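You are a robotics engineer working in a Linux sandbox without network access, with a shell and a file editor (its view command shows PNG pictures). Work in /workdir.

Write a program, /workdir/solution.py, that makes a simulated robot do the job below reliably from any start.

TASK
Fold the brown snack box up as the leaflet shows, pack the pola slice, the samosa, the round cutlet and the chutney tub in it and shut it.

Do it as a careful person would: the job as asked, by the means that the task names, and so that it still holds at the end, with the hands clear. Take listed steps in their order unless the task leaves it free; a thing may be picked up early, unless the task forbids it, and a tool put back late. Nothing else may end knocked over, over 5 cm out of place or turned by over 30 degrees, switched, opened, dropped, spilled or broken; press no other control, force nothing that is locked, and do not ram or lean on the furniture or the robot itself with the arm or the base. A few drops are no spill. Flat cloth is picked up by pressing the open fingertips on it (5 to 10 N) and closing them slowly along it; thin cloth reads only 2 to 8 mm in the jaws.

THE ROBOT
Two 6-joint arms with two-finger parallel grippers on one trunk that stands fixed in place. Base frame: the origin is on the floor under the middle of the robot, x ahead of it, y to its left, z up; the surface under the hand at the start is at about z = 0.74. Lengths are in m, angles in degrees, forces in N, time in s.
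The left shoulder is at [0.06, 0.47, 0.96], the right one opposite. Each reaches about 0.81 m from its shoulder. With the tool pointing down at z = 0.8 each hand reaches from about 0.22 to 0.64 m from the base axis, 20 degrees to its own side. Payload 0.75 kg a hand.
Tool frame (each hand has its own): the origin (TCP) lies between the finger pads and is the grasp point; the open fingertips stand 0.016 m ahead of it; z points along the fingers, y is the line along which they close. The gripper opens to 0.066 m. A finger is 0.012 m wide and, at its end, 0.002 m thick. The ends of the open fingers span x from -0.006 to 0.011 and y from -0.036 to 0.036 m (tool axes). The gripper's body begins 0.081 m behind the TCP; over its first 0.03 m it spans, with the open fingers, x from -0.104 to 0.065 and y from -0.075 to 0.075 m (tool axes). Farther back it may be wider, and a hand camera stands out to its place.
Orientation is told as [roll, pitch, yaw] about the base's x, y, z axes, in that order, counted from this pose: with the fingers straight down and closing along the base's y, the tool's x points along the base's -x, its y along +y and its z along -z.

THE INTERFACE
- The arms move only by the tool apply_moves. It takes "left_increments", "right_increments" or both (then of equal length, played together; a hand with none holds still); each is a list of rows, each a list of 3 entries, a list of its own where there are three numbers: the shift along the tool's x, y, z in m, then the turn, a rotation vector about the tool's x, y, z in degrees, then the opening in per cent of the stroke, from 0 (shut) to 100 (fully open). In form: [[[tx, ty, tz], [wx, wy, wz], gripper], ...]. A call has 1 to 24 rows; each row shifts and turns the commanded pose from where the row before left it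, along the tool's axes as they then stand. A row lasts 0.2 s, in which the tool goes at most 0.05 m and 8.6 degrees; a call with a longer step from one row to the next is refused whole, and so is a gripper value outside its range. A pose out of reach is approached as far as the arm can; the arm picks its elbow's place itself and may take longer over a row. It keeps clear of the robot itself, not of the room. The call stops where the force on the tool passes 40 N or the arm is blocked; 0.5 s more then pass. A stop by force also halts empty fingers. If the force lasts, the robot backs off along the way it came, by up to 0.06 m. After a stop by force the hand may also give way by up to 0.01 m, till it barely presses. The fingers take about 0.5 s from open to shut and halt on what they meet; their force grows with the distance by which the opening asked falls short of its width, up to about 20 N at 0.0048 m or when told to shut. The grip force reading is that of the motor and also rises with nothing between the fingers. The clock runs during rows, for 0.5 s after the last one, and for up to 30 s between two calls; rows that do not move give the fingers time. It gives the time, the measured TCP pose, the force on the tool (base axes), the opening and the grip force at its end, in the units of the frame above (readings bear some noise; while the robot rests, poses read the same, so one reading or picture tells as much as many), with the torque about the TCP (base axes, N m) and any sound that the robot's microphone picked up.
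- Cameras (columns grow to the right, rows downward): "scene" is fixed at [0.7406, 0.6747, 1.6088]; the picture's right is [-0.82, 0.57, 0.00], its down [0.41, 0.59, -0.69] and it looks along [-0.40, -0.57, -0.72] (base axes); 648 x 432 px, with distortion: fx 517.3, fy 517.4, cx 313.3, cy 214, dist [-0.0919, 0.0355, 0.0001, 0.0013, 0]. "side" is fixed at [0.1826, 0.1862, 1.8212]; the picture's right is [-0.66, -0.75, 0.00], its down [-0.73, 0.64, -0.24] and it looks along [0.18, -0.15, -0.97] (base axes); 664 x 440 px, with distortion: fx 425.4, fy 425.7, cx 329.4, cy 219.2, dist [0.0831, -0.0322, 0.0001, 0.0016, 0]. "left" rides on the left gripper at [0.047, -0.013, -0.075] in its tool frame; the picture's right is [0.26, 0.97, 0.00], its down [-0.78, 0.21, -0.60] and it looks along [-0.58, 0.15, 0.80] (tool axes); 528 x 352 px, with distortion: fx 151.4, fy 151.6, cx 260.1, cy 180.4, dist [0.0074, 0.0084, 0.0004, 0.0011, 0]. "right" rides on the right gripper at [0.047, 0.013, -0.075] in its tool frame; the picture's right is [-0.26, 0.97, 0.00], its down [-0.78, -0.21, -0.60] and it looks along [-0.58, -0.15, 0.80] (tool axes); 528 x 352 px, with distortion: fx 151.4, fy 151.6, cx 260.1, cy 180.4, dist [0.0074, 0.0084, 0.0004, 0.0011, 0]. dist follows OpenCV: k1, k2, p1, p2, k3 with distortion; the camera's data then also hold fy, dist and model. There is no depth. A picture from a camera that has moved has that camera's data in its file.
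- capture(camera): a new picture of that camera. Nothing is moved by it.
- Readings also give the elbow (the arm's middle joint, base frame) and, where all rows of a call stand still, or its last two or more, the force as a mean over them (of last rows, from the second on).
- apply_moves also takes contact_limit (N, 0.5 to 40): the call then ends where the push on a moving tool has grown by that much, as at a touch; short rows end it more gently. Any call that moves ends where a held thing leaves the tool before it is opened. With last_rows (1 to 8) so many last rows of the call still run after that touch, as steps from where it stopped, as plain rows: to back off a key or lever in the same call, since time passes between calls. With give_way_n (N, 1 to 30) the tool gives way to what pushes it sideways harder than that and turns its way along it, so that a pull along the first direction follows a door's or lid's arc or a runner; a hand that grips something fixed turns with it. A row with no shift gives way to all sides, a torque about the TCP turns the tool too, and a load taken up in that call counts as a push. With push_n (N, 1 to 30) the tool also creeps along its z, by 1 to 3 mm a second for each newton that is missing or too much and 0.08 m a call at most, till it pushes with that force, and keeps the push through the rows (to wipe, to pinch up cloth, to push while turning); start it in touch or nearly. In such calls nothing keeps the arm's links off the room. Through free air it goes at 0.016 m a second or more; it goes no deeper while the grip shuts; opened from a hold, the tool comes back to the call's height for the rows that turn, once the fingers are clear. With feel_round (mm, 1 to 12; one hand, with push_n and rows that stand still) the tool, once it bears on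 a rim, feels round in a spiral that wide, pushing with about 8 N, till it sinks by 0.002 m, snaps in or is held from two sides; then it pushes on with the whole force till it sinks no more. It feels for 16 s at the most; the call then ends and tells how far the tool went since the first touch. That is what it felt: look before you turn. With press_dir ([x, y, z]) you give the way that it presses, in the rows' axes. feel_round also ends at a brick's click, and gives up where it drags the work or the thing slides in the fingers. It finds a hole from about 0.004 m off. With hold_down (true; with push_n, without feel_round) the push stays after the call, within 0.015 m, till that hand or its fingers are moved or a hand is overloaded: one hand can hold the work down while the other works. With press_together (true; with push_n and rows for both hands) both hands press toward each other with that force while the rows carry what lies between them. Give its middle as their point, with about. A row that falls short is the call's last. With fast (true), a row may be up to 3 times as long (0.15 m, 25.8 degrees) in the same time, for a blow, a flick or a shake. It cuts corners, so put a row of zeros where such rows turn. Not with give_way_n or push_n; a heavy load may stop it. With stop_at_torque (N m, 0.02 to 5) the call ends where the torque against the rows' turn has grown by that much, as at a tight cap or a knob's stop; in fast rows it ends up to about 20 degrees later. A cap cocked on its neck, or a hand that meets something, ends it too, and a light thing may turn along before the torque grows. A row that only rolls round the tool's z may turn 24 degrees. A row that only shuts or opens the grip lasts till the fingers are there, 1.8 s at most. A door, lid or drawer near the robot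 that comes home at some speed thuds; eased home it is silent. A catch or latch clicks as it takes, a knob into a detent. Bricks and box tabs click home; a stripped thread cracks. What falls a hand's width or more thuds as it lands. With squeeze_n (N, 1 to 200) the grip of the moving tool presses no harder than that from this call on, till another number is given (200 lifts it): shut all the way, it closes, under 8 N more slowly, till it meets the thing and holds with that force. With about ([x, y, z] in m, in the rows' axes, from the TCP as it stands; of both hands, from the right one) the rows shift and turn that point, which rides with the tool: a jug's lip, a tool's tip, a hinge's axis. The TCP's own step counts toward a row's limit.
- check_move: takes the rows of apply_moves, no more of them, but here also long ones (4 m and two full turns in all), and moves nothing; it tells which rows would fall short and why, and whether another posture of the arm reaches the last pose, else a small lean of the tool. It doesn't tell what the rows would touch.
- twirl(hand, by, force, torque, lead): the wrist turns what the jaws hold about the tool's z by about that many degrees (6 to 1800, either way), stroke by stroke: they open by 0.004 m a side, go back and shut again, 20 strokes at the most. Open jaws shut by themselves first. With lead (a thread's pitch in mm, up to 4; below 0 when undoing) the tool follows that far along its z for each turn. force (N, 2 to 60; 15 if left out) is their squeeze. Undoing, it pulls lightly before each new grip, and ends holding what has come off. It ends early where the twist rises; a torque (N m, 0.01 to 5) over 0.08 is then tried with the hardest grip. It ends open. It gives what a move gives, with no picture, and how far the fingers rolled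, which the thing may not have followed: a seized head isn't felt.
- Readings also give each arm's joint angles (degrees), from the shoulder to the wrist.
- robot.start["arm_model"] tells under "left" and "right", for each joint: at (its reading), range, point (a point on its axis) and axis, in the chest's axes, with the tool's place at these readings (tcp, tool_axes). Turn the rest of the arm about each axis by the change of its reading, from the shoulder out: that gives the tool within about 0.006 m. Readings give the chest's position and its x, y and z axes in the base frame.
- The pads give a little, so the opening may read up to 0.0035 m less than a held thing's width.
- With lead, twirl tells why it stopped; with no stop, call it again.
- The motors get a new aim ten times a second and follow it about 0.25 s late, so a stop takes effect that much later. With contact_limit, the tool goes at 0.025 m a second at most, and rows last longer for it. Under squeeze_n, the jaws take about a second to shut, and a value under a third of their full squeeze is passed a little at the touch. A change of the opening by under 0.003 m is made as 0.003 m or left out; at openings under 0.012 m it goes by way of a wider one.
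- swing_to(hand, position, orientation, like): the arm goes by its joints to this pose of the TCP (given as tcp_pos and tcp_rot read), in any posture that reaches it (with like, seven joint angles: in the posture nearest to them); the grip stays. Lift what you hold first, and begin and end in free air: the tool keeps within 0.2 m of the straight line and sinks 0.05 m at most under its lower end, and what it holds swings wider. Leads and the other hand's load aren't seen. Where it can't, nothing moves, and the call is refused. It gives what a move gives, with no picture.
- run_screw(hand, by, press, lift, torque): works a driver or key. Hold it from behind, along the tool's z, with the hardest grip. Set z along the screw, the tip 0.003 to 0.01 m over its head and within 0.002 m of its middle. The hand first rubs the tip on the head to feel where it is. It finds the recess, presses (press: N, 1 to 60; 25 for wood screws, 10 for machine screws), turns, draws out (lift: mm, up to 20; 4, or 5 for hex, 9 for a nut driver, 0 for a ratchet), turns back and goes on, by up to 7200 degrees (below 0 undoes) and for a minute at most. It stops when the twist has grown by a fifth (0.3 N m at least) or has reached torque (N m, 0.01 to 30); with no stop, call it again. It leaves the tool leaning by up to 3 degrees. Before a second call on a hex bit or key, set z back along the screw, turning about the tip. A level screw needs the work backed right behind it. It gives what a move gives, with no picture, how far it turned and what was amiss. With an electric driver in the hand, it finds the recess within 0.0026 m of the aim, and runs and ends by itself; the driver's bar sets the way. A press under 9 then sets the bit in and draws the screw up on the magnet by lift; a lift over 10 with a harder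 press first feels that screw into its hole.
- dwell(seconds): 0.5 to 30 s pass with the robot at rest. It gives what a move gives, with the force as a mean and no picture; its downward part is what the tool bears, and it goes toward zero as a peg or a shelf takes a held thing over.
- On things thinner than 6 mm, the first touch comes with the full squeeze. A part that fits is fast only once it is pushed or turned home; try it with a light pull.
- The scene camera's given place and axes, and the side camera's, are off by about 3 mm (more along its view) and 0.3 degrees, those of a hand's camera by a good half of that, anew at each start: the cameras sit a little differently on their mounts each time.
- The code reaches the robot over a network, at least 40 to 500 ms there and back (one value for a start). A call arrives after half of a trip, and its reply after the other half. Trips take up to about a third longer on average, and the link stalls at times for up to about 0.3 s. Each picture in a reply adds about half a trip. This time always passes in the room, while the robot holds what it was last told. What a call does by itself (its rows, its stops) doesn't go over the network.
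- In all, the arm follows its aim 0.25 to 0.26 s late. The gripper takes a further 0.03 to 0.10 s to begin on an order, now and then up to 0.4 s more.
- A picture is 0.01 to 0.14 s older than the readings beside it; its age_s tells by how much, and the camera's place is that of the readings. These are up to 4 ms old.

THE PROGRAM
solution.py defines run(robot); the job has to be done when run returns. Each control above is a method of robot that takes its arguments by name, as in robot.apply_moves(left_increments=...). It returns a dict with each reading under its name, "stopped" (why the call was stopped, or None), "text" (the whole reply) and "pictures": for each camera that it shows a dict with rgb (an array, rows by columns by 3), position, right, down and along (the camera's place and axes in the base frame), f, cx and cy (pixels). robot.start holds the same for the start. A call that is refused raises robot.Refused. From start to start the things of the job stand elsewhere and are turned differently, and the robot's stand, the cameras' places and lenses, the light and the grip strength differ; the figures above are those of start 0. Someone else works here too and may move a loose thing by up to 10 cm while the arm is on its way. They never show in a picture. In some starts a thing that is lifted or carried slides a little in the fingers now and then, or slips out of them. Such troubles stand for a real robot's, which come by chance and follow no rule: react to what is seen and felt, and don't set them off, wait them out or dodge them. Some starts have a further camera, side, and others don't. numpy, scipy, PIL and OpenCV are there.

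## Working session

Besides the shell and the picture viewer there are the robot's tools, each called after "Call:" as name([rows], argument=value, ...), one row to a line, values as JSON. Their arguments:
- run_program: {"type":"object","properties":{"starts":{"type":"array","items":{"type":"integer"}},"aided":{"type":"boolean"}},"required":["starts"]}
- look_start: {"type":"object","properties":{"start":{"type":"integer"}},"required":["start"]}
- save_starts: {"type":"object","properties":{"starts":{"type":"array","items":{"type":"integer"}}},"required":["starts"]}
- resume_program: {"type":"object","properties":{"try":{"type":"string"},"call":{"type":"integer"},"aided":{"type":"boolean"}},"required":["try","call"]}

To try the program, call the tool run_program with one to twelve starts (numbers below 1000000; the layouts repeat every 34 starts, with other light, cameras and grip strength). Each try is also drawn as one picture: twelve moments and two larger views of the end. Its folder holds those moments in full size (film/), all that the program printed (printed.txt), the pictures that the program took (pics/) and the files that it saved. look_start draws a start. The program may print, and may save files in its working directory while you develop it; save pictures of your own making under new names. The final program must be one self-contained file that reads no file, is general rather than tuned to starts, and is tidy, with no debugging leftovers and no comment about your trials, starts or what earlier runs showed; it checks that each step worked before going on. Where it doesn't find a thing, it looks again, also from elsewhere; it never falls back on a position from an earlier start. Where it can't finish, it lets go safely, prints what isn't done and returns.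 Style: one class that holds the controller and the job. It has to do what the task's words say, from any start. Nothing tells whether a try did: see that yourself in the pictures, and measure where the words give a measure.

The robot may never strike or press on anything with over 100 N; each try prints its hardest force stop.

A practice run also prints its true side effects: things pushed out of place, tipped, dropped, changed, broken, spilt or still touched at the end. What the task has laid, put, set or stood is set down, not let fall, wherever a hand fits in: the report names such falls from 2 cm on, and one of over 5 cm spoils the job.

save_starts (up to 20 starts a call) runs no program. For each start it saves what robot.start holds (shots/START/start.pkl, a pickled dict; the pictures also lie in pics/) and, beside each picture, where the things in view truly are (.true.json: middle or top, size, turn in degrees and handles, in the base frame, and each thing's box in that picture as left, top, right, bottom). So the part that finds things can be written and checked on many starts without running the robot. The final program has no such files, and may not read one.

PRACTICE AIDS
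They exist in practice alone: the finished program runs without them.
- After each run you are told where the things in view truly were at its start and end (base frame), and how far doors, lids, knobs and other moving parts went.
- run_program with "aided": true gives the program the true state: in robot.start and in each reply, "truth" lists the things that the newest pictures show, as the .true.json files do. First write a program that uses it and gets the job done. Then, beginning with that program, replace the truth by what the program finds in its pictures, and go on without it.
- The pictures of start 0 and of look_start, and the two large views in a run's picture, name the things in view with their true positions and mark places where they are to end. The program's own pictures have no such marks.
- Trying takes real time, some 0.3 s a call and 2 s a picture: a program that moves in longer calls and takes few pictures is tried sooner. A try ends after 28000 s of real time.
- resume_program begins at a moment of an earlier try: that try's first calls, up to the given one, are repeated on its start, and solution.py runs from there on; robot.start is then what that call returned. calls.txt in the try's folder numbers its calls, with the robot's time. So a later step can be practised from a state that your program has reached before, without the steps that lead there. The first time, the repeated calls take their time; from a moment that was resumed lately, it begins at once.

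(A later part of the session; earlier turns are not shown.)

```bash
cd /workdir && ls && wc -l src/* lab.py && cat src/a_geom.py
```

```text
D.pkl
__pycache__
dev.py
ex.py
geo.py
lab.py
lab_old.py
lp.sh
mont.py
o.sh
off.py
oo.sh
pics
runs
shots
solution.py
src
src_old
start0
t1.py
t10.py
t11.py
t12.py
t13.py
t14.py
t2.py
t3.py
t4.py
t5.py
t6.py
t7.py
t8.py
t9.py
tab.py
v
vis.py
   239 src/a_geom.py
   376 src/b_vision.py
   113 src/c_arm.py
   402 src/d_control.py
   257 src/e_fold.py
   134 src/f_lid.py
   157 src/g_pack.py
   102 src/h_job.py
    82 lab.py
  1862 total
import functools
from types import SimpleNamespace

import cv2
import numpy as np
from scipy.spatial import ConvexHull
from scipy.spatial.transform import Rotation

X, Y, Z = np.eye(3)
TABLE = 0.74            # height of the table top
CARD = 0.003            # thickness of the card
STROKE = 0.066          # widest opening of a gripper
DOWN = np.diag([-1.0, 1.0, -1.0])


# ---------------------------------------------------------------- geometry

def unit(v):
    v = np.asarray(v, float)
    return v / np.maximum(np.linalg.norm(v, axis=-1, keepdims=True), 1e-12)


def spin(vector):
    """Rotation matrix of a rotation vector in radians."""
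    return Rotation.from_rotvec(vector).as_matrix()


def turn(axis, degrees):
    return spin(unit(axis) * np.radians(degrees))


def rotvec(matrix):
    return Rotation.from_matrix(matrix).as_rotvec()


def from_rpy(angles):
    return Rotation.from_euler('xyz', angles, degrees=True).as_matrix() @ DOWN


def _panels():
    """The blank's panels: parent, a point of the crease, the way out from it, outline (flat, mm)."""
    def mirrored(half):
        return half + [(-x, y) for x, y in reversed(half)]

    table = {
        'base': (None, (0, 0), (0, 1), mirrored([(96.5, -101.5), (96.5, 101.5)])),
        'front': ('base', (0, -101.5), (0, -1), mirrored([(96.5, -149.5), (96.5, -101.5)])),
        'top': ('front', (0, -149.5), (0, -1), mirrored([(93.5, -156), (93.5, -149.5)])),
        'inner': ('top', (0, -156), (0, -1), mirrored([(90.5, -202.5), (93.5, -156)])),
        'back': ('base', (0, 101.5), (0, 1), mirrored([(96.5, 101.5), (96.5, 149.5)])),
        'lid': ('back', (0, 149.5), (0, 1), mirrored([(92, 149.5), (92, 343.5)])),
        'tuck': ('lid', (0, 343.5), (0, 1), mirrored([(85.5, 343.5), (75.5, 383.5)])),
    }
    for s, tag in ((-1, 'near'), (1, 'far')):
        for name, parent, crease, out, outline in (
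                ('side', 'base', (96.5, 0), (1, 0), [(96.5, -98.5), (144, -98.5), (144, 98.5), (96.5, 98.5)]),
                ('front ear', tag + ' side', (120, -98.5), (0, -1),
                 [(99.5, -157.5), (133, -157.5), (142, -137), (142, -98.5), (99.5, -98.5)]),
                ('back ear', tag + ' side', (120, 98.5), (0, 1),
                 [(99.5, 98.5), (142, 98.5), (142, 135), (132, 154.5), (99.5, 154.5)]),
                ('wing', 'lid', (92, 250), (1, 0),
                 [(92, 156.5), (101, 159.5), (110, 167), (121, 181), (131.5, 200), (131.5, 320.5), (92, 336.5)])):
            points = [(s * x, y) for x, y in outline][::s]
            table[f'{tag} {name}'] = (parent, (s * crease[0], crease[1]), (s * out[0], out[1]), points)

    def lift(points):
        points = np.array(points, float)
        return np.concatenate([points, np.zeros(points.shape[:-1] + (1,))], -1)

    return {name: dict(parent=parent, crease=lift(crease) / 1000, out=lift(out), axis=np.cross(lift(out), Z),
                       outline=lift(outline) / 1000)
            for name, (parent, crease, out, outline) in table.items()}


PANELS = _panels()
NAMES = list(PANELS)
CREASES = NAMES[1:]
BOX_SIZE = 6 + len(CREASES)


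def _chain(name):
    return [] if name == 'base' else _chain(PANELS[name]['parent']) + [name]


MOVED_BY = np.array([[crease in _chain(name) for crease in CREASES] for name in NAMES])


def panel_frames(box):
    """Rotation and shift that take each panel from the flat blank to its place in the base frame."""
    frames = {'base': (box['R'], box['p'])}
    for name in CREASES:
        panel = PANELS[name]
        R, t = frames[panel['parent']]
        fold = turn(panel['axis'], box[name])
        frames[name] = (R @ fold, t + R @ (panel['crease'] - fold @ panel['crease']))
    return frames


def flat_box(x, y, yaw):
    return dict({name: 0.0 for name in CREASES}, p=np.array([x, y, TABLE + CARD / 2]), R=turn(Z, yaw))


def moved_box(box, change):
    moved = dict(box, p=box['p'] + change[:3], R=spin(change[3:6]) @ box['R'])
    moved.update({name: box[name] + np.degrees(angle) for name, angle in zip(CREASES, change[6:])})
    return moved


def yaw_of(R):
    return np.degrees(np.arctan2(R[1, 0], R[0, 0]))


def _rim_samples(step=0.006):
    """Points along all panel edges and slots: panel, place, outward normal, panel joined there (or -1)."""
    rows = []

    def along(index, a, b, joined):
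        length = np.linalg.norm(b - a)
        count = max(1, int(length / step))
        for t in (np.arange(count) + 0.5) / count:
            point = a + t * (b - a)
            normal = np.cross(unit(b - a), Z)
            rows.append((index, point, normal, joined(point + 0.001 * normal)))

    def neighbour(point):
        for index, name in enumerate(NAMES):
            if cv2.pointPolygonTest(PANELS[name]['outline'][:, :2].astype('f') * 1000,
                                    tuple(point[:2] * 1000), False) > 0:
                return index
        return -1

    for index, name in enumerate(NAMES):
        outline = PANELS[name]['outline']
        for a, b in zip(outline, np.roll(outline, -1, 0)):
            along(index, a, b, neighbour)
    for s in (-1, 1):
        slot = np.array([[-18, -2.2, 0], [-18, 2.2, 0], [18, 2.2, 0], [18, -2.2, 0]]) / 1000 + [s * 0.053, -0.095, 0]
        for a, b in zip(slot, np.roll(slot, -1, 0)):
            along(0, a, b, lambda point: -2)
    index, point, normal, joined = (np.array(column) for column in zip(*rows))
    tab = (index == NAMES.index('inner')) & (normal[:, 1] < -0.9) & (abs(abs(point[:, 0]) - 0.0525) < 0.017)
    point[tab, 1] -= 0.003
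    return index, point, normal, joined


RIM_PANEL, RIM_POINT, RIM_NORMAL, RIM_JOINED = _rim_samples()


def card_points(box):
    """Points along the edges of all panels and half way in from them, in the base frame."""
    points = []
    for name, (R, t) in panel_frames(box).items():
        rim = RIM_POINT[RIM_PANEL == NAMES.index(name)]
        points.append(np.r_[rim, (rim[::2] + rim.mean(0)) / 2] @ R.T + t)
    return np.concatenate(points)


FINGER = np.array([(x, y, z) for xs, ys, z in (((-2, 8), (0, 2), 16), ((-15, 25), (5, 26), -40),
                                               ((-17, 31), (6, 29), -55), ((-10, 24), (7, 29), -66))
                   for x in xs for y in ys]) / 1000


def finger_points(side, opening):
    """Corners of one finger in the tool frame."""
    return (FINGER + [0, opening / 2, 0]) * [1, side, 1]


HAND = np.array([(x, y, z) for z in (-0.081, -0.111)
                 for x, y in ((-0.104, -0.03), (-0.104, 0.03), (0.065, -0.04), (0.065, 0.04),
                              (-0.02, -0.075), (-0.02, 0.075), (0.03, -0.075), (0.03, 0.075))])
FINGER_FACES = ConvexHull(FINGER).equations
HAND_FACES = ConvexHull(np.r_[HAND, HAND * [0.7, 1, 1] - 0.06 * Z]).equations


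def hand_gap(pose, opening, points):
    """About how far the nearest of these points is from the fingers and the gripper's body."""
    local = (points - pose['p']) @ pose['R']
    folded = np.c_[local[:, 0], abs(local[:, 1]) - opening / 2, local[:, 2]]
    return min((where @ faces[:, :3].T + faces[:, 3]).max(1).min()
               for where, faces in ((folded, FINGER_FACES), (local, HAND_FACES)))


def crease_frame(box, name, along=0.0):
    """A point on a crease, the ways out from it, along it and up from its parent, and its flap's length and angle."""
    panel, last = PANELS[name], 'inner' if name == 'top' else name
    R, t = panel_frames(box)[panel['parent']]
    length = ((PANELS[last]['outline'] - PANELS[last]['crease']) @ panel['out']).max()
    if name == 'top':
        length = 0.0065 + length * np.exp(1j * np.radians(box['inner']))
    return SimpleNamespace(hinge=t + R @ (panel['crease'] + along * panel['axis']), out=R @ panel['out'],
                           axis=R @ panel['axis'], up=R[:, 2], length=abs(length),
                           angle=box[name] + np.degrees(np.angle(length)))


def in_plane(crease, out, up, angle=0.0):
    """A point across a crease, turned about it with the flap."""
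    return crease.hinge + turn(crease.axis, angle) @ (out * crease.out + up * crease.up)


def jaws_across(crease, tilt, flip, lean):
    """Tool axes with the jaws closing across a crease, tilted inward about it and leaning along it."""
    across = turn(crease.axis, tilt) @ crease.out
    along = turn(across, lean) @ turn(crease.axis, tilt) @ -crease.up
    return np.array([np.cross(flip * across, along), flip * across, along]).T


def curl_plan(length, angle, most, goal):
    """How far inside a crease one fingertip stands, and the flap's angle, tool's tilt and opening that curl it."""
    def edge(fold):
        return (length - 0.5j * CARD) * np.exp(1j * np.radians(fold))

    inset = min(STROKE - 0.005 - edge(angle).real, 0.045)
    foot = -inset + 0.5j * CARD
    overlap, way = (edge(angle) - foot).imag + 0.002, []
    for fold in np.linspace(angle, goal, 2 + int((goal - angle) / 6)):
        span = edge(fold) - foot
        tilt = np.degrees(np.angle(span) - np.arcsin(min(overlap / abs(span), 1)))
        tilt = min(most, max(tilt, np.interp(fold, [min(angle, 55), 110], [-2, most])))
        jaw = np.exp(1j * np.radians(tilt))
        width = (span / jaw).real - 0.09 * (span / jaw).imag
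        if fold - tilt > 85:
            face = np.exp(1j * np.radians(fold - 90))
            width = (CARD / 2 - (foot / face).real) / (jaw / face).real
            if way and ((span / jaw).real < 0.005 or abs(foot + width * jaw) < 0.012):
                break
        way.append((fold, tilt, width))
    return inset, np.array(way)


def tip_at(point, R, y=0.0):
    """The pose that puts the lowest part of the fingers' ends, at y in the tool frame, on a point."""
    return dict(p=point - R @ [0.003 + 0.005 * np.clip(-8 * R[2, 0], -1, 1), y, 0.016], R=R)


def pressing(pose, point, force):
    """The pose with the load that it takes to exert a force at a point."""
    return dict(pose, load=np.r_[force, np.cross(point - pose['p'], force)])
```

```bash
cd /workdir && cat src/b_vision.py
```

```text
# ---------------------------------------------------------------- pictures

def camera_pose(picture):
    u, _, v = np.linalg.svd(np.array([picture['right'], picture['down'], picture['along']], float))
    return np.array(picture['position'], float), u @ v


def make_view(picture, mount=None, opening=0.0, laden=False):
    """A picture with its camera and colour measures; mount is a hand camera's pose in the tool frame."""
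    position, axes = camera_pose(picture)
    tool = None if mount is None else (position - axes.T @ mount[1] @ mount[0], axes.T @ mount[1])
    smooth = cv2.GaussianBlur(picture['rgb'].astype('f'), (0, 0), 0.7)
    red, green, blue = np.moveaxis(np.log(smooth + 10), -1, 0)
    view = dict(position=position, axes=axes,
                focus=np.array([picture['f'], picture.get('fy', picture['f'])]),
                centre=np.array([picture['cx'], picture['cy']]),
                dist=np.array(picture.get('dist', [0] * 5), float),
                rgb=smooth, tan=2 * green - red - blue, warm=red - blue, light=green,
                hidden=np.zeros(red.shape, 'f'), tool=tool)
    if tool is not None:
        for side in (-1, 1):
            corners = tool[0] + finger_points(side, opening) @ tool[1].T
            between = np.concatenate([corners[:, None] * t + corners * (1 - t) for t in (0, 0.25, 0.5)])
            pixels, _ = project(view, between.reshape(-1, 3))
            cv2.fillConvexPoly(view['hidden'], cv2.convexHull(np.round(pixels).astype(np.int32)), 1)
        if laden:
            pixels, _ = project(view, tool[0] + np.c_[_ring(0.045), np.full(24, 0.005)] @ tool[1].T)
            cv2.fillConvexPoly(view['hidden'], cv2.convexHull(np.round(pixels).astype(np.int32)), 1)
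        view['hidden'] = cv2.dilate(view['hidden'], np.ones((7, 7)))
    return view


def project(view, points):
    local = (points - view['position']) @ view['axes'].T
    depth = local[..., 2]
    x, y = np.moveaxis(local[..., :2] / np.maximum(depth, 1e-3)[..., None], -1, 0)
    k1, k2, p1, p2, k3 = view['dist']
    r2 = np.minimum(x * x + y * y, 1.3 * np.sum((view['centre'] / view['focus']) ** 2))
    scale = 1 + r2 * (k1 + r2 * (k2 + r2 * k3))
    near = np.clip(np.stack([x, y]), -2.5, 2.5)
    u = x * scale + 2 * p1 * near[0] * near[1] + p2 * (r2 + 2 * near[0] ** 2)
    v = y * scale + p1 * (r2 + 2 * near[1] ** 2) + 2 * p2 * near[0] * near[1]
    return np.stack([u, v], -1) * view['focus'] + view['centre'], depth


def rays(view, pixels):
    camera = np.array([[view['focus'][0], 0, view['centre'][0]], [0, view['focus'][1], view['centre'][1]], [0, 0, 1]])
    flat = cv2.undistortPoints(np.asarray(pixels, float).reshape(-1, 1, 2), camera, view['dist'])[:, 0]
    return unit(np.c_[flat, np.ones(len(flat))] @ view['axes'])


def sample(image, pixels, outside=0.0):
    return cv2.remap(image, pixels[..., 0].astype('f'), pixels[..., 1].astype('f'), cv2.INTER_LINEAR,
                     borderMode=cv2.BORDER_CONSTANT, borderValue=outside)


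def pivot(view):
    return view['position'] if view['tool'] is None else view['tool'][0]


def moved_view(view, about, motion):
    """The view with its camera, and the tool that carries it, turned about a point and shifted."""
    R = spin(motion[3:])
    moved = dict(view, position=about + R @ (view['position'] - about) + motion[:3], axes=view['axes'] @ R.T)
    if view['tool'] is not None:
        moved['tool'] = (about + R @ (view['tool'][0] - about) + motion[:3], R @ view['tool'][1])
    return moved


def panel_hits(frames, origin, directions):
    """Distance along each ray to each panel, infinite where it misses."""
    hits = np.full((len(directions), len(NAMES)), np.inf)
    for index, name in enumerate(NAMES):
        R, t = frames[name]
        start, heading = (origin - t) @ R, directions @ R
        reach = -start[2] / np.where(abs(heading[:, 2]) < 1e-6, 1e-6, heading[:, 2])
        point = start[:2] + reach[:, None] * heading[:, :2]
        corner = PANELS[name]['outline'][:, :2]
        edge = np.roll(corner, -1, 0) - corner
        offset = point[:, None] - corner
        inside = (edge[:, 0] * offset[..., 1] - edge[:, 1] * offset[..., 0] >= 0).all(1) & (reach > 0)
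        hits[inside, index] = reach[inside]
    return hits


def visible_rims(view, frames):
    """The card's edges that this camera can see, with their pixels, normals and what lies behind them."""
    R = np.array([frames[name][0] for name in NAMES])[RIM_PANEL]
    t = np.array([frames[name][1] for name in NAMES])[RIM_PANEL]
    middle = np.einsum('nij,nj->ni', R, RIM_POINT) + t
    outward, face = np.einsum('nij,nj->ni', R, RIM_NORMAL), R[:, :, 2]
    tangent = np.cross(face, outward)
    sight = middle - view['position']
    across = unit(np.cross(tangent, sight))
    across *= np.where(np.sum(across * outward, 1) < 0, -1, 1)[:, None]
    lean = np.sum(across * face, 1)
    joined = RIM_JOINED >= 0
    point = middle + CARD / 2 * np.where(joined[:, None], across, np.sign(lean)[:, None] * face)
    pixel, depth = project(view, point)
    step = project(view, point + 1e-4 * tangent)[0] - pixel
    normal = unit(np.c_[step[:, 1], -step[:, 0]])
    normal *= np.sign(np.sum(normal * (project(view, point + 1e-4 * across)[0] - pixel), 1))[:, None]
    height, width = view['tan'].shape
    distance = np.linalg.norm(sight, axis=1)
    seen = (depth > 0.02) & (pixel > 3).all(1) & (pixel < [width - 4, height - 4]).all(1)
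    everyone = np.arange(len(point))
    front = panel_hits(frames, view['position'], unit(point - view['position']))
    front[everyone, RIM_PANEL] = np.inf
    front[everyone[joined], RIM_JOINED[joined]] = np.inf
    seen &= front.min(1) > distance - 0.004
    margin = np.maximum(0.001, distance / view['focus'][0])[:, None]
    behind = panel_hits(frames, view['position'], unit(point + margin * across - view['position']))
    behind[everyone, RIM_PANEL] = np.inf
    bare = ~np.isfinite(behind.min(1))
    over = ~bare & (abs(np.sum(unit(sight) * np.array([frames[n][0][:, 2] for n in NAMES])[behind.argmin(1)], 1))
                    * (behind.min(1) - distance).clip(0, 1) > 0.008)
    other = np.array([frames[name][0][:, 2] for name in NAMES])[np.maximum(RIM_JOINED, 0)]
    facing = np.sum(face * unit(sight), 1)
    skyline = facing * np.sum(other * sight, 1) < 0
    close = distance < 0.0016 * view['focus'][0]
    edge = np.where(joined, skyline & (RIM_JOINED > RIM_PANEL), (RIM_JOINED == -1) | (close & (abs(lean) < 0.7)))
    edge &= seen & (bare | over)
    level = joined & seen & (RIM_JOINED > RIM_PANEL) & (np.sum(face * other, 1) > 0.97) & (facing < -0.25) & close
    point = np.where(level[:, None], middle + CARD / 2 * face, point)
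    keep = np.flatnonzero(edge | level)
    pixel = project(view, point[keep])[0]
    scale = np.sum((project(view, (point + 1e-4 * outward)[keep])[0] - pixel) * normal[keep], 1) / 0.1
    spacing = 0.006 * np.linalg.norm(step, axis=1) / 1e-4
    weight = np.clip(spacing / 4, 0.15, 1.5) * np.where(level, 0.4, np.where(bare, 1, 0.6))
    return dict(index=keep, point=point[keep], pixel=pixel, normal=normal[keep], bare=bare[keep],
                crease=level[keep], scale=abs(scale), weight=weight[keep])


def find_creases(view, rims, reach):
    """Offset of the dark line of each flat crease along its normal in pixels, and how clear it is."""
    step = np.maximum(rims['scale'], 0.7)[:, None]
    offsets = np.arange(-10, 11)
    normal = rims['normal']
    tangent = normal[:, ::-1] * [1, -1] * step
    grid = rims['pixel'][:, None] + (offsets * step)[..., None] * normal[:, None]
    light = sum(sample(view['light'], grid + t * tangent[:, None]) for t in (-3, -1.5, 0, 1.5, 3)) / 5
    light = (light[:, :-2] + light[:, 1:-1] + light[:, 2:]) / 3
    blocked = ((sample(view['hidden'], grid, 1.0) > 0) | (sample(view['warm'], grid) < 0.3)).any(1)
    dip = (light[:, :-8] + light[:, 8:]) / 2 - light[:, 4:-4]
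    depth = np.minimum(light[:, :-8], light[:, 8:]) - light[:, 4:-4]
    best = 1 + np.argmax(dip[:, 1:-1], 1)
    rows = np.arange(len(best))
    a, b, c = (dip[rows, best + i] for i in (-1, 0, 1))
    offset = (best - 5 + np.clip((a - c) / np.minimum(2 * (a - 2 * b + c), -1e-6), -0.7, 0.7)) * step[:, 0]
    return offset, np.clip(depth[rows, best] / 0.015 - 1, 0, 1) * ~blocked * (b < 0.15) * (reach <= 8)


def find_edges(view, rims, reach):
    """Offset of the nearest fitting edge along each rim's normal in pixels, and how clear it is."""
    offsets = np.arange(-reach - 4, reach + 5)
    normal = rims['normal']
    tangent = normal[:, ::-1] * [1, -1]
    grid = rims['pixel'][:, None] + offsets[:, None] * normal[:, None]

    def profile(key, outside=0.0):
        return sum(sample(view[key], grid + t * tangent[:, None], outside) for t in (-1.5, 0, 1.5)) / 3

    def sides(values):
        count = 2 * reach + 1
        return (sum(values[:, i:i + count] for i in (1, 2, 3)) / 3, sum(values[:, i:i + count] for i in (5, 6, 7)) / 3)

    tan, warm, light, rgb = profile('tan'), profile('warm'), profile('light'), profile('rgb')
    (tan_in, tan_out), (warm_in, warm_out), (light_in, light_out) = sides(tan), sides(warm), sides(light)
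    hidden_in, hidden_out = sides(profile('hidden', 1.0))
    free = (hidden_in + hidden_out == 0) & (warm_in > 0.3) & ((warm_out > 0.3) | (light_out > light_in))
    contrast = abs(light[:, 3:-5] - light[:, 5:-3])
    clear = np.where(rims['bare'][:, None], (tan_in - tan_out) / 0.1 * (1 + np.minimum(contrast, 0.3)),
                     np.minimum(contrast / 0.06, 2) * (tan_out > tan_in - 0.08)) * free
    clear = np.minimum(clear, 2.5)
    best = np.argmax(clear * (1 - 0.4 * (offsets[4:-4] / reach) ** 2), 1)
    rows = np.arange(len(best))
    slope = np.linalg.norm(np.log(rgb[:, 2:] + 30) - np.log(rgb[:, :-2] + 30), axis=2)
    peak = best + 2 + np.argmax(slope[rows[:, None], best[:, None] + [2, 3, 4]], 1)
    a, b, c = (slope[rows, peak + i] for i in (-1, 0, 1))
    fine = np.clip((a - c) / np.minimum(2 * (a - 2 * b + c), -1e-6), -0.7, 0.7)
    edges = offsets[peak + 1] + fine, np.clip((clear[rows, best] - 0.5) / 0.5, 0, 1)
    return np.where(rims['crease'], find_creases(view, rims, reach), edges)


def fit_box(box, views, prior, reaches, unsure):
    """Fit the box and the cameras to the card's edges in the pictures, leaving out what unsure creases move.

    prior is the covariance of the box's pose, its creases and each camera's pose (m, rad). Returns the
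    change of these numbers, their new covariance, and each panel's found and visible length of edge."""
    used = ~MOVED_BY[:, [CREASES.index(name) for name in unsure]].any(1)
    play = np.linalg.cholesky(prior + 1e-12 * np.eye(len(prior)))
    pivots = [pivot(view) for view in views]
    state, scaled = np.zeros(len(play)), np.zeros(len(play))
    for reach in reaches:
        fitted = moved_box(box, state)
        frames = panel_frames(fitted)
        axes = np.array([frames[name][0] @ PANELS[name]['axis'] for name in CREASES])
        hinges = np.array([frames[name][0] @ PANELS[name]['crease'] + frames[name][1] for name in CREASES])
        rows, offsets, weights, counted, panels = [np.zeros((0, len(play)))], [[]], [[]], [[]], [np.zeros(0, int)]
        for i, view in enumerate(views):
            own = slice(BOX_SIZE + 6 * i, BOX_SIZE + 6 * i + 6)
            view = moved_view(view, pivots[i], state[own])
            rims = visible_rims(view, frames)
            if not len(rims['index']):
                continue
            offset, clear = find_edges(view, rims, reach)
            point, panel = rims['point'], RIM_PANEL[rims['index']]
            pull = np.stack([np.sum((project(view, point + 1e-4 * axis)[0] - rims['pixel']) * rims['normal'], 1)
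                             for axis in (X, Y, Z)], 1) / 1e-4
            row = np.zeros((len(point), len(play)))
            row[:, :3], row[:, 3:6] = pull, np.cross(point - fitted['p'], pull)
            row[:, 6:BOX_SIZE] = np.sum(np.cross(axes, point[:, None] - hinges) * pull[:, None], 2) * MOVED_BY[panel]
            row[:, own] = -np.c_[pull, np.cross(point - pivots[i], pull)]
            noise = np.hypot(0.5, 0.0004 * np.linalg.norm(pull, axis=1))
            rows.append(row / noise[:, None])
            offsets.append(offset / noise)
            weights.append(clear * used[panel] * rims['weight'] / 4)
            spot = rims['pixel'][:, None]
            open_view = (sample(view['hidden'], spot, 1.0) == 0) & (sample(view['warm'], spot) > 0.25)
            counted.append(open_view[:, 0] * used[panel] * rims['weight'] / 4)
            panels.append(panel)
        rows, offsets, weights, counted, panels = map(np.concatenate, (rows, offsets, weights, counted, panels))
        rows, change = rows @ play, np.zeros(len(play))
        for width in np.geomspace(max(2.0, 1.2 * reach), max(1.5, 0.4 * reach), 5):
            trust = weights / (1 + ((offsets - rows @ change) / width) ** 2) ** 2
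            normal = (rows.T * trust) @ rows + np.eye(len(play))
            change = np.linalg.solve(normal, (rows.T * trust) @ offsets - scaled)
        scaled += change
        state = play @ scaled
    found = np.minimum(weights, counted) * (abs(offsets - rows @ change) < 2.5)
    support = {name: (4 * found[panels == i].sum(), 4 * counted[panels == i].sum()) for i, name in enumerate(NAMES)}
    return state, play @ np.linalg.solve(normal, play.T), support


def fold_score(views, box, name):
    """How well the edges of the panels that a crease moves lie on edges in the pictures."""
    frames, score = panel_frames(box), 0.0
    for view in views:
        rims = visible_rims(view, frames)
        own = MOVED_BY[RIM_PANEL[rims['index']], CREASES.index(name)] & ~rims['crease']
        if own.any():
            rims = {key: value[own] for key, value in rims.items()}
            offset, clear = find_edges(view, rims, 4)
            shown = sample(view['hidden'], rims['pixel'][:, None], 1.0)[:, 0] == 0
            score += np.sum(rims['weight'] * (clear / (1 + (offset / 2.5) ** 2) - 0.25 * shown))
    return score


def ground_pixels(view, low, high, z, step):
    """Pixels of a level grid of points between two corners; rows run along y and columns along x."""
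    x, y = (np.arange(a, b, step) for a, b in zip(low, high))
    pixels, depth = project(view, np.stack(np.broadcast_arrays(x[None, :], y[:, None], z), -1))
    return np.where(depth[..., None] > 0.02, pixels, -10)


def against_wood(view):
    """By how much each pixel is redder, yellower and lighter than the table's wood in the same picture."""
    red = (view['warm'] - view['tan']) / 2
    colours = np.array([red, view['warm'] - red, view['light']])
    wood = (red > 0.25) & (colours[1] > 0.15) & (view['tan'] < 0) & (view['hidden'] == 0)
    return colours - (np.median(colours[:, wood], 1) if wood.sum() > 2000 else np.array([0.36, 0.31, 4.4]))[:, None, None]


def materials(view):
    """Masks of the pixels that show card, that show card or wood, and that show anything but the dark robot."""
    red, yellow, light = against_wood(view)
    known = (view['hidden'] == 0) & ((light > -0.25) | (view['warm'] > 0.45))
    brown = known & (view['warm'] > 0.27) & (yellow < 0.16)
    return [mask.astype('f') for mask in (brown & (yellow - red > 0.08), brown, known)]


def search_box(views, box, low, high, yaws, step=0.004):
    """The box moved to the place between two corners, and the turn, at which its outline best covers the card seen."""
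    half = int(0.5 / step)
    low, high = np.array(low[:2]) - half * step, np.array(high[:2]) + (half + 1) * step
    middle, found = np.r_[(low + high) / 2, TABLE + CARD / 2], []
    signs = [sample(2 * card - known, ground_pixels(view, low, high, TABLE, step))
             for view in views for card, _, known in [materials(view)]]
    for yaw in yaws:
        frames, scores = panel_frames(dict(box, p=middle, R=turn(Z, yaw))), 0
        for view, sign in zip(views, signs):
            inside = np.zeros((2 * half + 1,) * 2, 'u1')
            for name, (R, t) in frames.items():
                sight = PANELS[name]['outline'] @ R.T + t - view['position']
                shadow = view['position'] + sight * (TABLE - view['position'][2]) / np.minimum(sight[:, 2:], -0.03)
                cv2.fillConvexPoly(inside, np.round((shadow - middle)[:, :2] / step + half).astype(np.int32), 1)
            around = cv2.dilate(inside, np.ones((int(0.06 / step),) * 2))
            scores = scores + cv2.matchTemplate(sign, 2 * inside.astype('f') - around, cv2.TM_CCORR)
        found.append(cv2.minMaxLoc(scores)[1::2] + (yaw,))
    _, cell, yaw = max(found)
    return dict(box, p=np.r_[low + (np.array(cell) + half) * step, middle[2]], R=turn(Z, yaw))


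def map_table(views, box, step=0.005):
    """The x of the table's near edge, and a function that tells how far points are from other things on the table."""
    low, high = np.array([0.1, -0.5]), np.array([0.9, 0.9])
    bare = np.max([sample(cv2.erode(materials(view)[1], np.ones((3, 3))), ground_pixels(view, low, high, TABLE, step))
                   for view in views], 0) > 0.5
    bare = cv2.morphologyEx(bare.astype('u1'), cv2.MORPH_OPEN, np.ones((7, 7)))
    _, parts = cv2.connectedComponents(cv2.morphologyEx(bare, cv2.MORPH_CLOSE, np.ones((2, 2))), connectivity=4)
    column, row = ((box['p'][:2] - low) / step).astype(int)
    bare = parts == parts[row, column]
    edge = int(np.median(bare[row - 25:row + 35].argmax(1)))
    bare[:, :edge + 4] = True
    room = cv2.distanceTransform(bare.astype('u1'), cv2.DIST_L2, 5) * step
    return low[0] + (edge - 1) * step, lambda points: sample(room, (points[..., :2] - low) / step)


def _ring(radius, count=24, start=0, span=360, centre=(0, 0)):
    angles = np.radians(start + np.linspace(0, span, count, endpoint=span < 360))
    return np.c_[np.cos(angles), np.sin(angles)] * radius + centre


def _food(colour, height, period, outline, grips):
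    """A thing to pack: outline in mm, the turn after which it repeats, grips as (jaw direction, x, y, width)."""
    return SimpleNamespace(colour=colour, height=height / 1000, period=period, outline=np.array(outline) / 1000,
                           grips=[(way, np.array([x, y, 0]) / 1000, width / 1000) for way, x, y, width in grips])


FOODS = {
    'pola slice': _food('yellow', 22, 360, np.r_[_ring(1.5, 3, -70, 140, (47, 0)), _ring(78, 5, 162.5, 35, (51, 0))],
                        [(90, -3, 0, 38), (98, -3, 0, 38), (82, -3, 0, 38)]),
    'samosa': _food('yellow', 19, 120,
                    np.concatenate([_ring(6, 5, a - 60, 120, _ring(21.5, 3)[a // 120]) for a in (0, 120, 240)]),
                    [(a, *_ring(5.3, 3)[a // 120], 45) for a in (0, 120, 240)]),
    'round cutlet': _food('red', 19, 1, _ring(24.5), [(a, 0, 0, 50) for a in range(0, 180, 15)]),
    'chutney tub': _food('green', 23, 1, _ring(23.5), [(a, 0, 0, 47) for a in range(0, 180, 15)]),
}
BOARD = TABLE + 0.01


def food_colour(view, colour):
    """How much each pixel looks like food of this colour, from 0 to 1."""
    red, yellow, _ = against_wood(view)
    ramps = dict(yellow=[(yellow - 0.1) / 0.1, (red + 0.3) / 0.06, (view['tan'] - 0.02) / 0.08],
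                 red=[(red - 0.04) / 0.07, (0.3 - yellow) / 0.08],
                 green=[(-0.33 - red) / 0.1, (yellow + 0.08) / 0.1])[colour]
    return np.prod(np.clip(ramps, 0, 1), 0).astype('f') * (view['hidden'] == 0)


def match_food(view, name, low, high, floor, step):
    """The best match of a food's outline between two corners: its score, place and turn."""
    food, half = FOODS[name], int(0.07 / step)
    low, high = np.array(low[:2]) - half * step, np.array(high[:2]) + (half + 1) * step
    colour = sample(food_colour(view, food.colour), ground_pixels(view, low, high, floor + 0.9 * food.height, step))

    def best(food, colour):
        found = []
        for yaw in range(0, food.period, 3 if step < 0.002 else 8):
            corners = (food.outline @ turn(Z, yaw)[:2, :2].T / step + half) * 16
            inside = cv2.fillConvexPoly(np.zeros((2 * half + 1,) * 2, 'u1'), corners.astype(np.int32), 1, shift=4)
            ring = (inside == 0) & (cv2.distanceTransform(1 - inside, cv2.DIST_L2, 5) < 0.016 / step)
            scores = cv2.matchTemplate(colour, ((inside - 0.6 * ring) / inside.sum()).astype('f'), cv2.TM_CCORR)
            found.append(cv2.minMaxLoc(scores)[1::2] + (yaw,))
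        return max(found)

    for _ in range(3):
        score, (column, row), yaw = best(food, colour)
        around = np.pad(colour, half // 3)[row:row + 2 * (half + half // 3), column:column + 2 * (half + half // 3)]
        if all(best(rival, around)[0] < score for rival in FOODS.values()
               if rival.colour == food.colour and rival is not food):
            return SimpleNamespace(score=score, p=np.r_[low + (np.array([column, row]) + half) * step, floor], yaw=yaw)
        cv2.circle(colour, (column + half, row + half), int(0.04 / step), 0, -1)
    return SimpleNamespace(score=0.0, p=np.r_[low, floor], yaw=0)


def food_outline(name, p, yaw):
    return p[:2] + FOODS[name].outline @ turn(Z, yaw)[:2, :2].T


def gap(outline, points):
    """The least distance of points from an outline, negative inside it."""
    return min((-cv2.pointPolygonTest(outline.astype('f') * 1000, tuple(point[:2] * 1000), True) / 1000
                for point in points), default=1.0)
```

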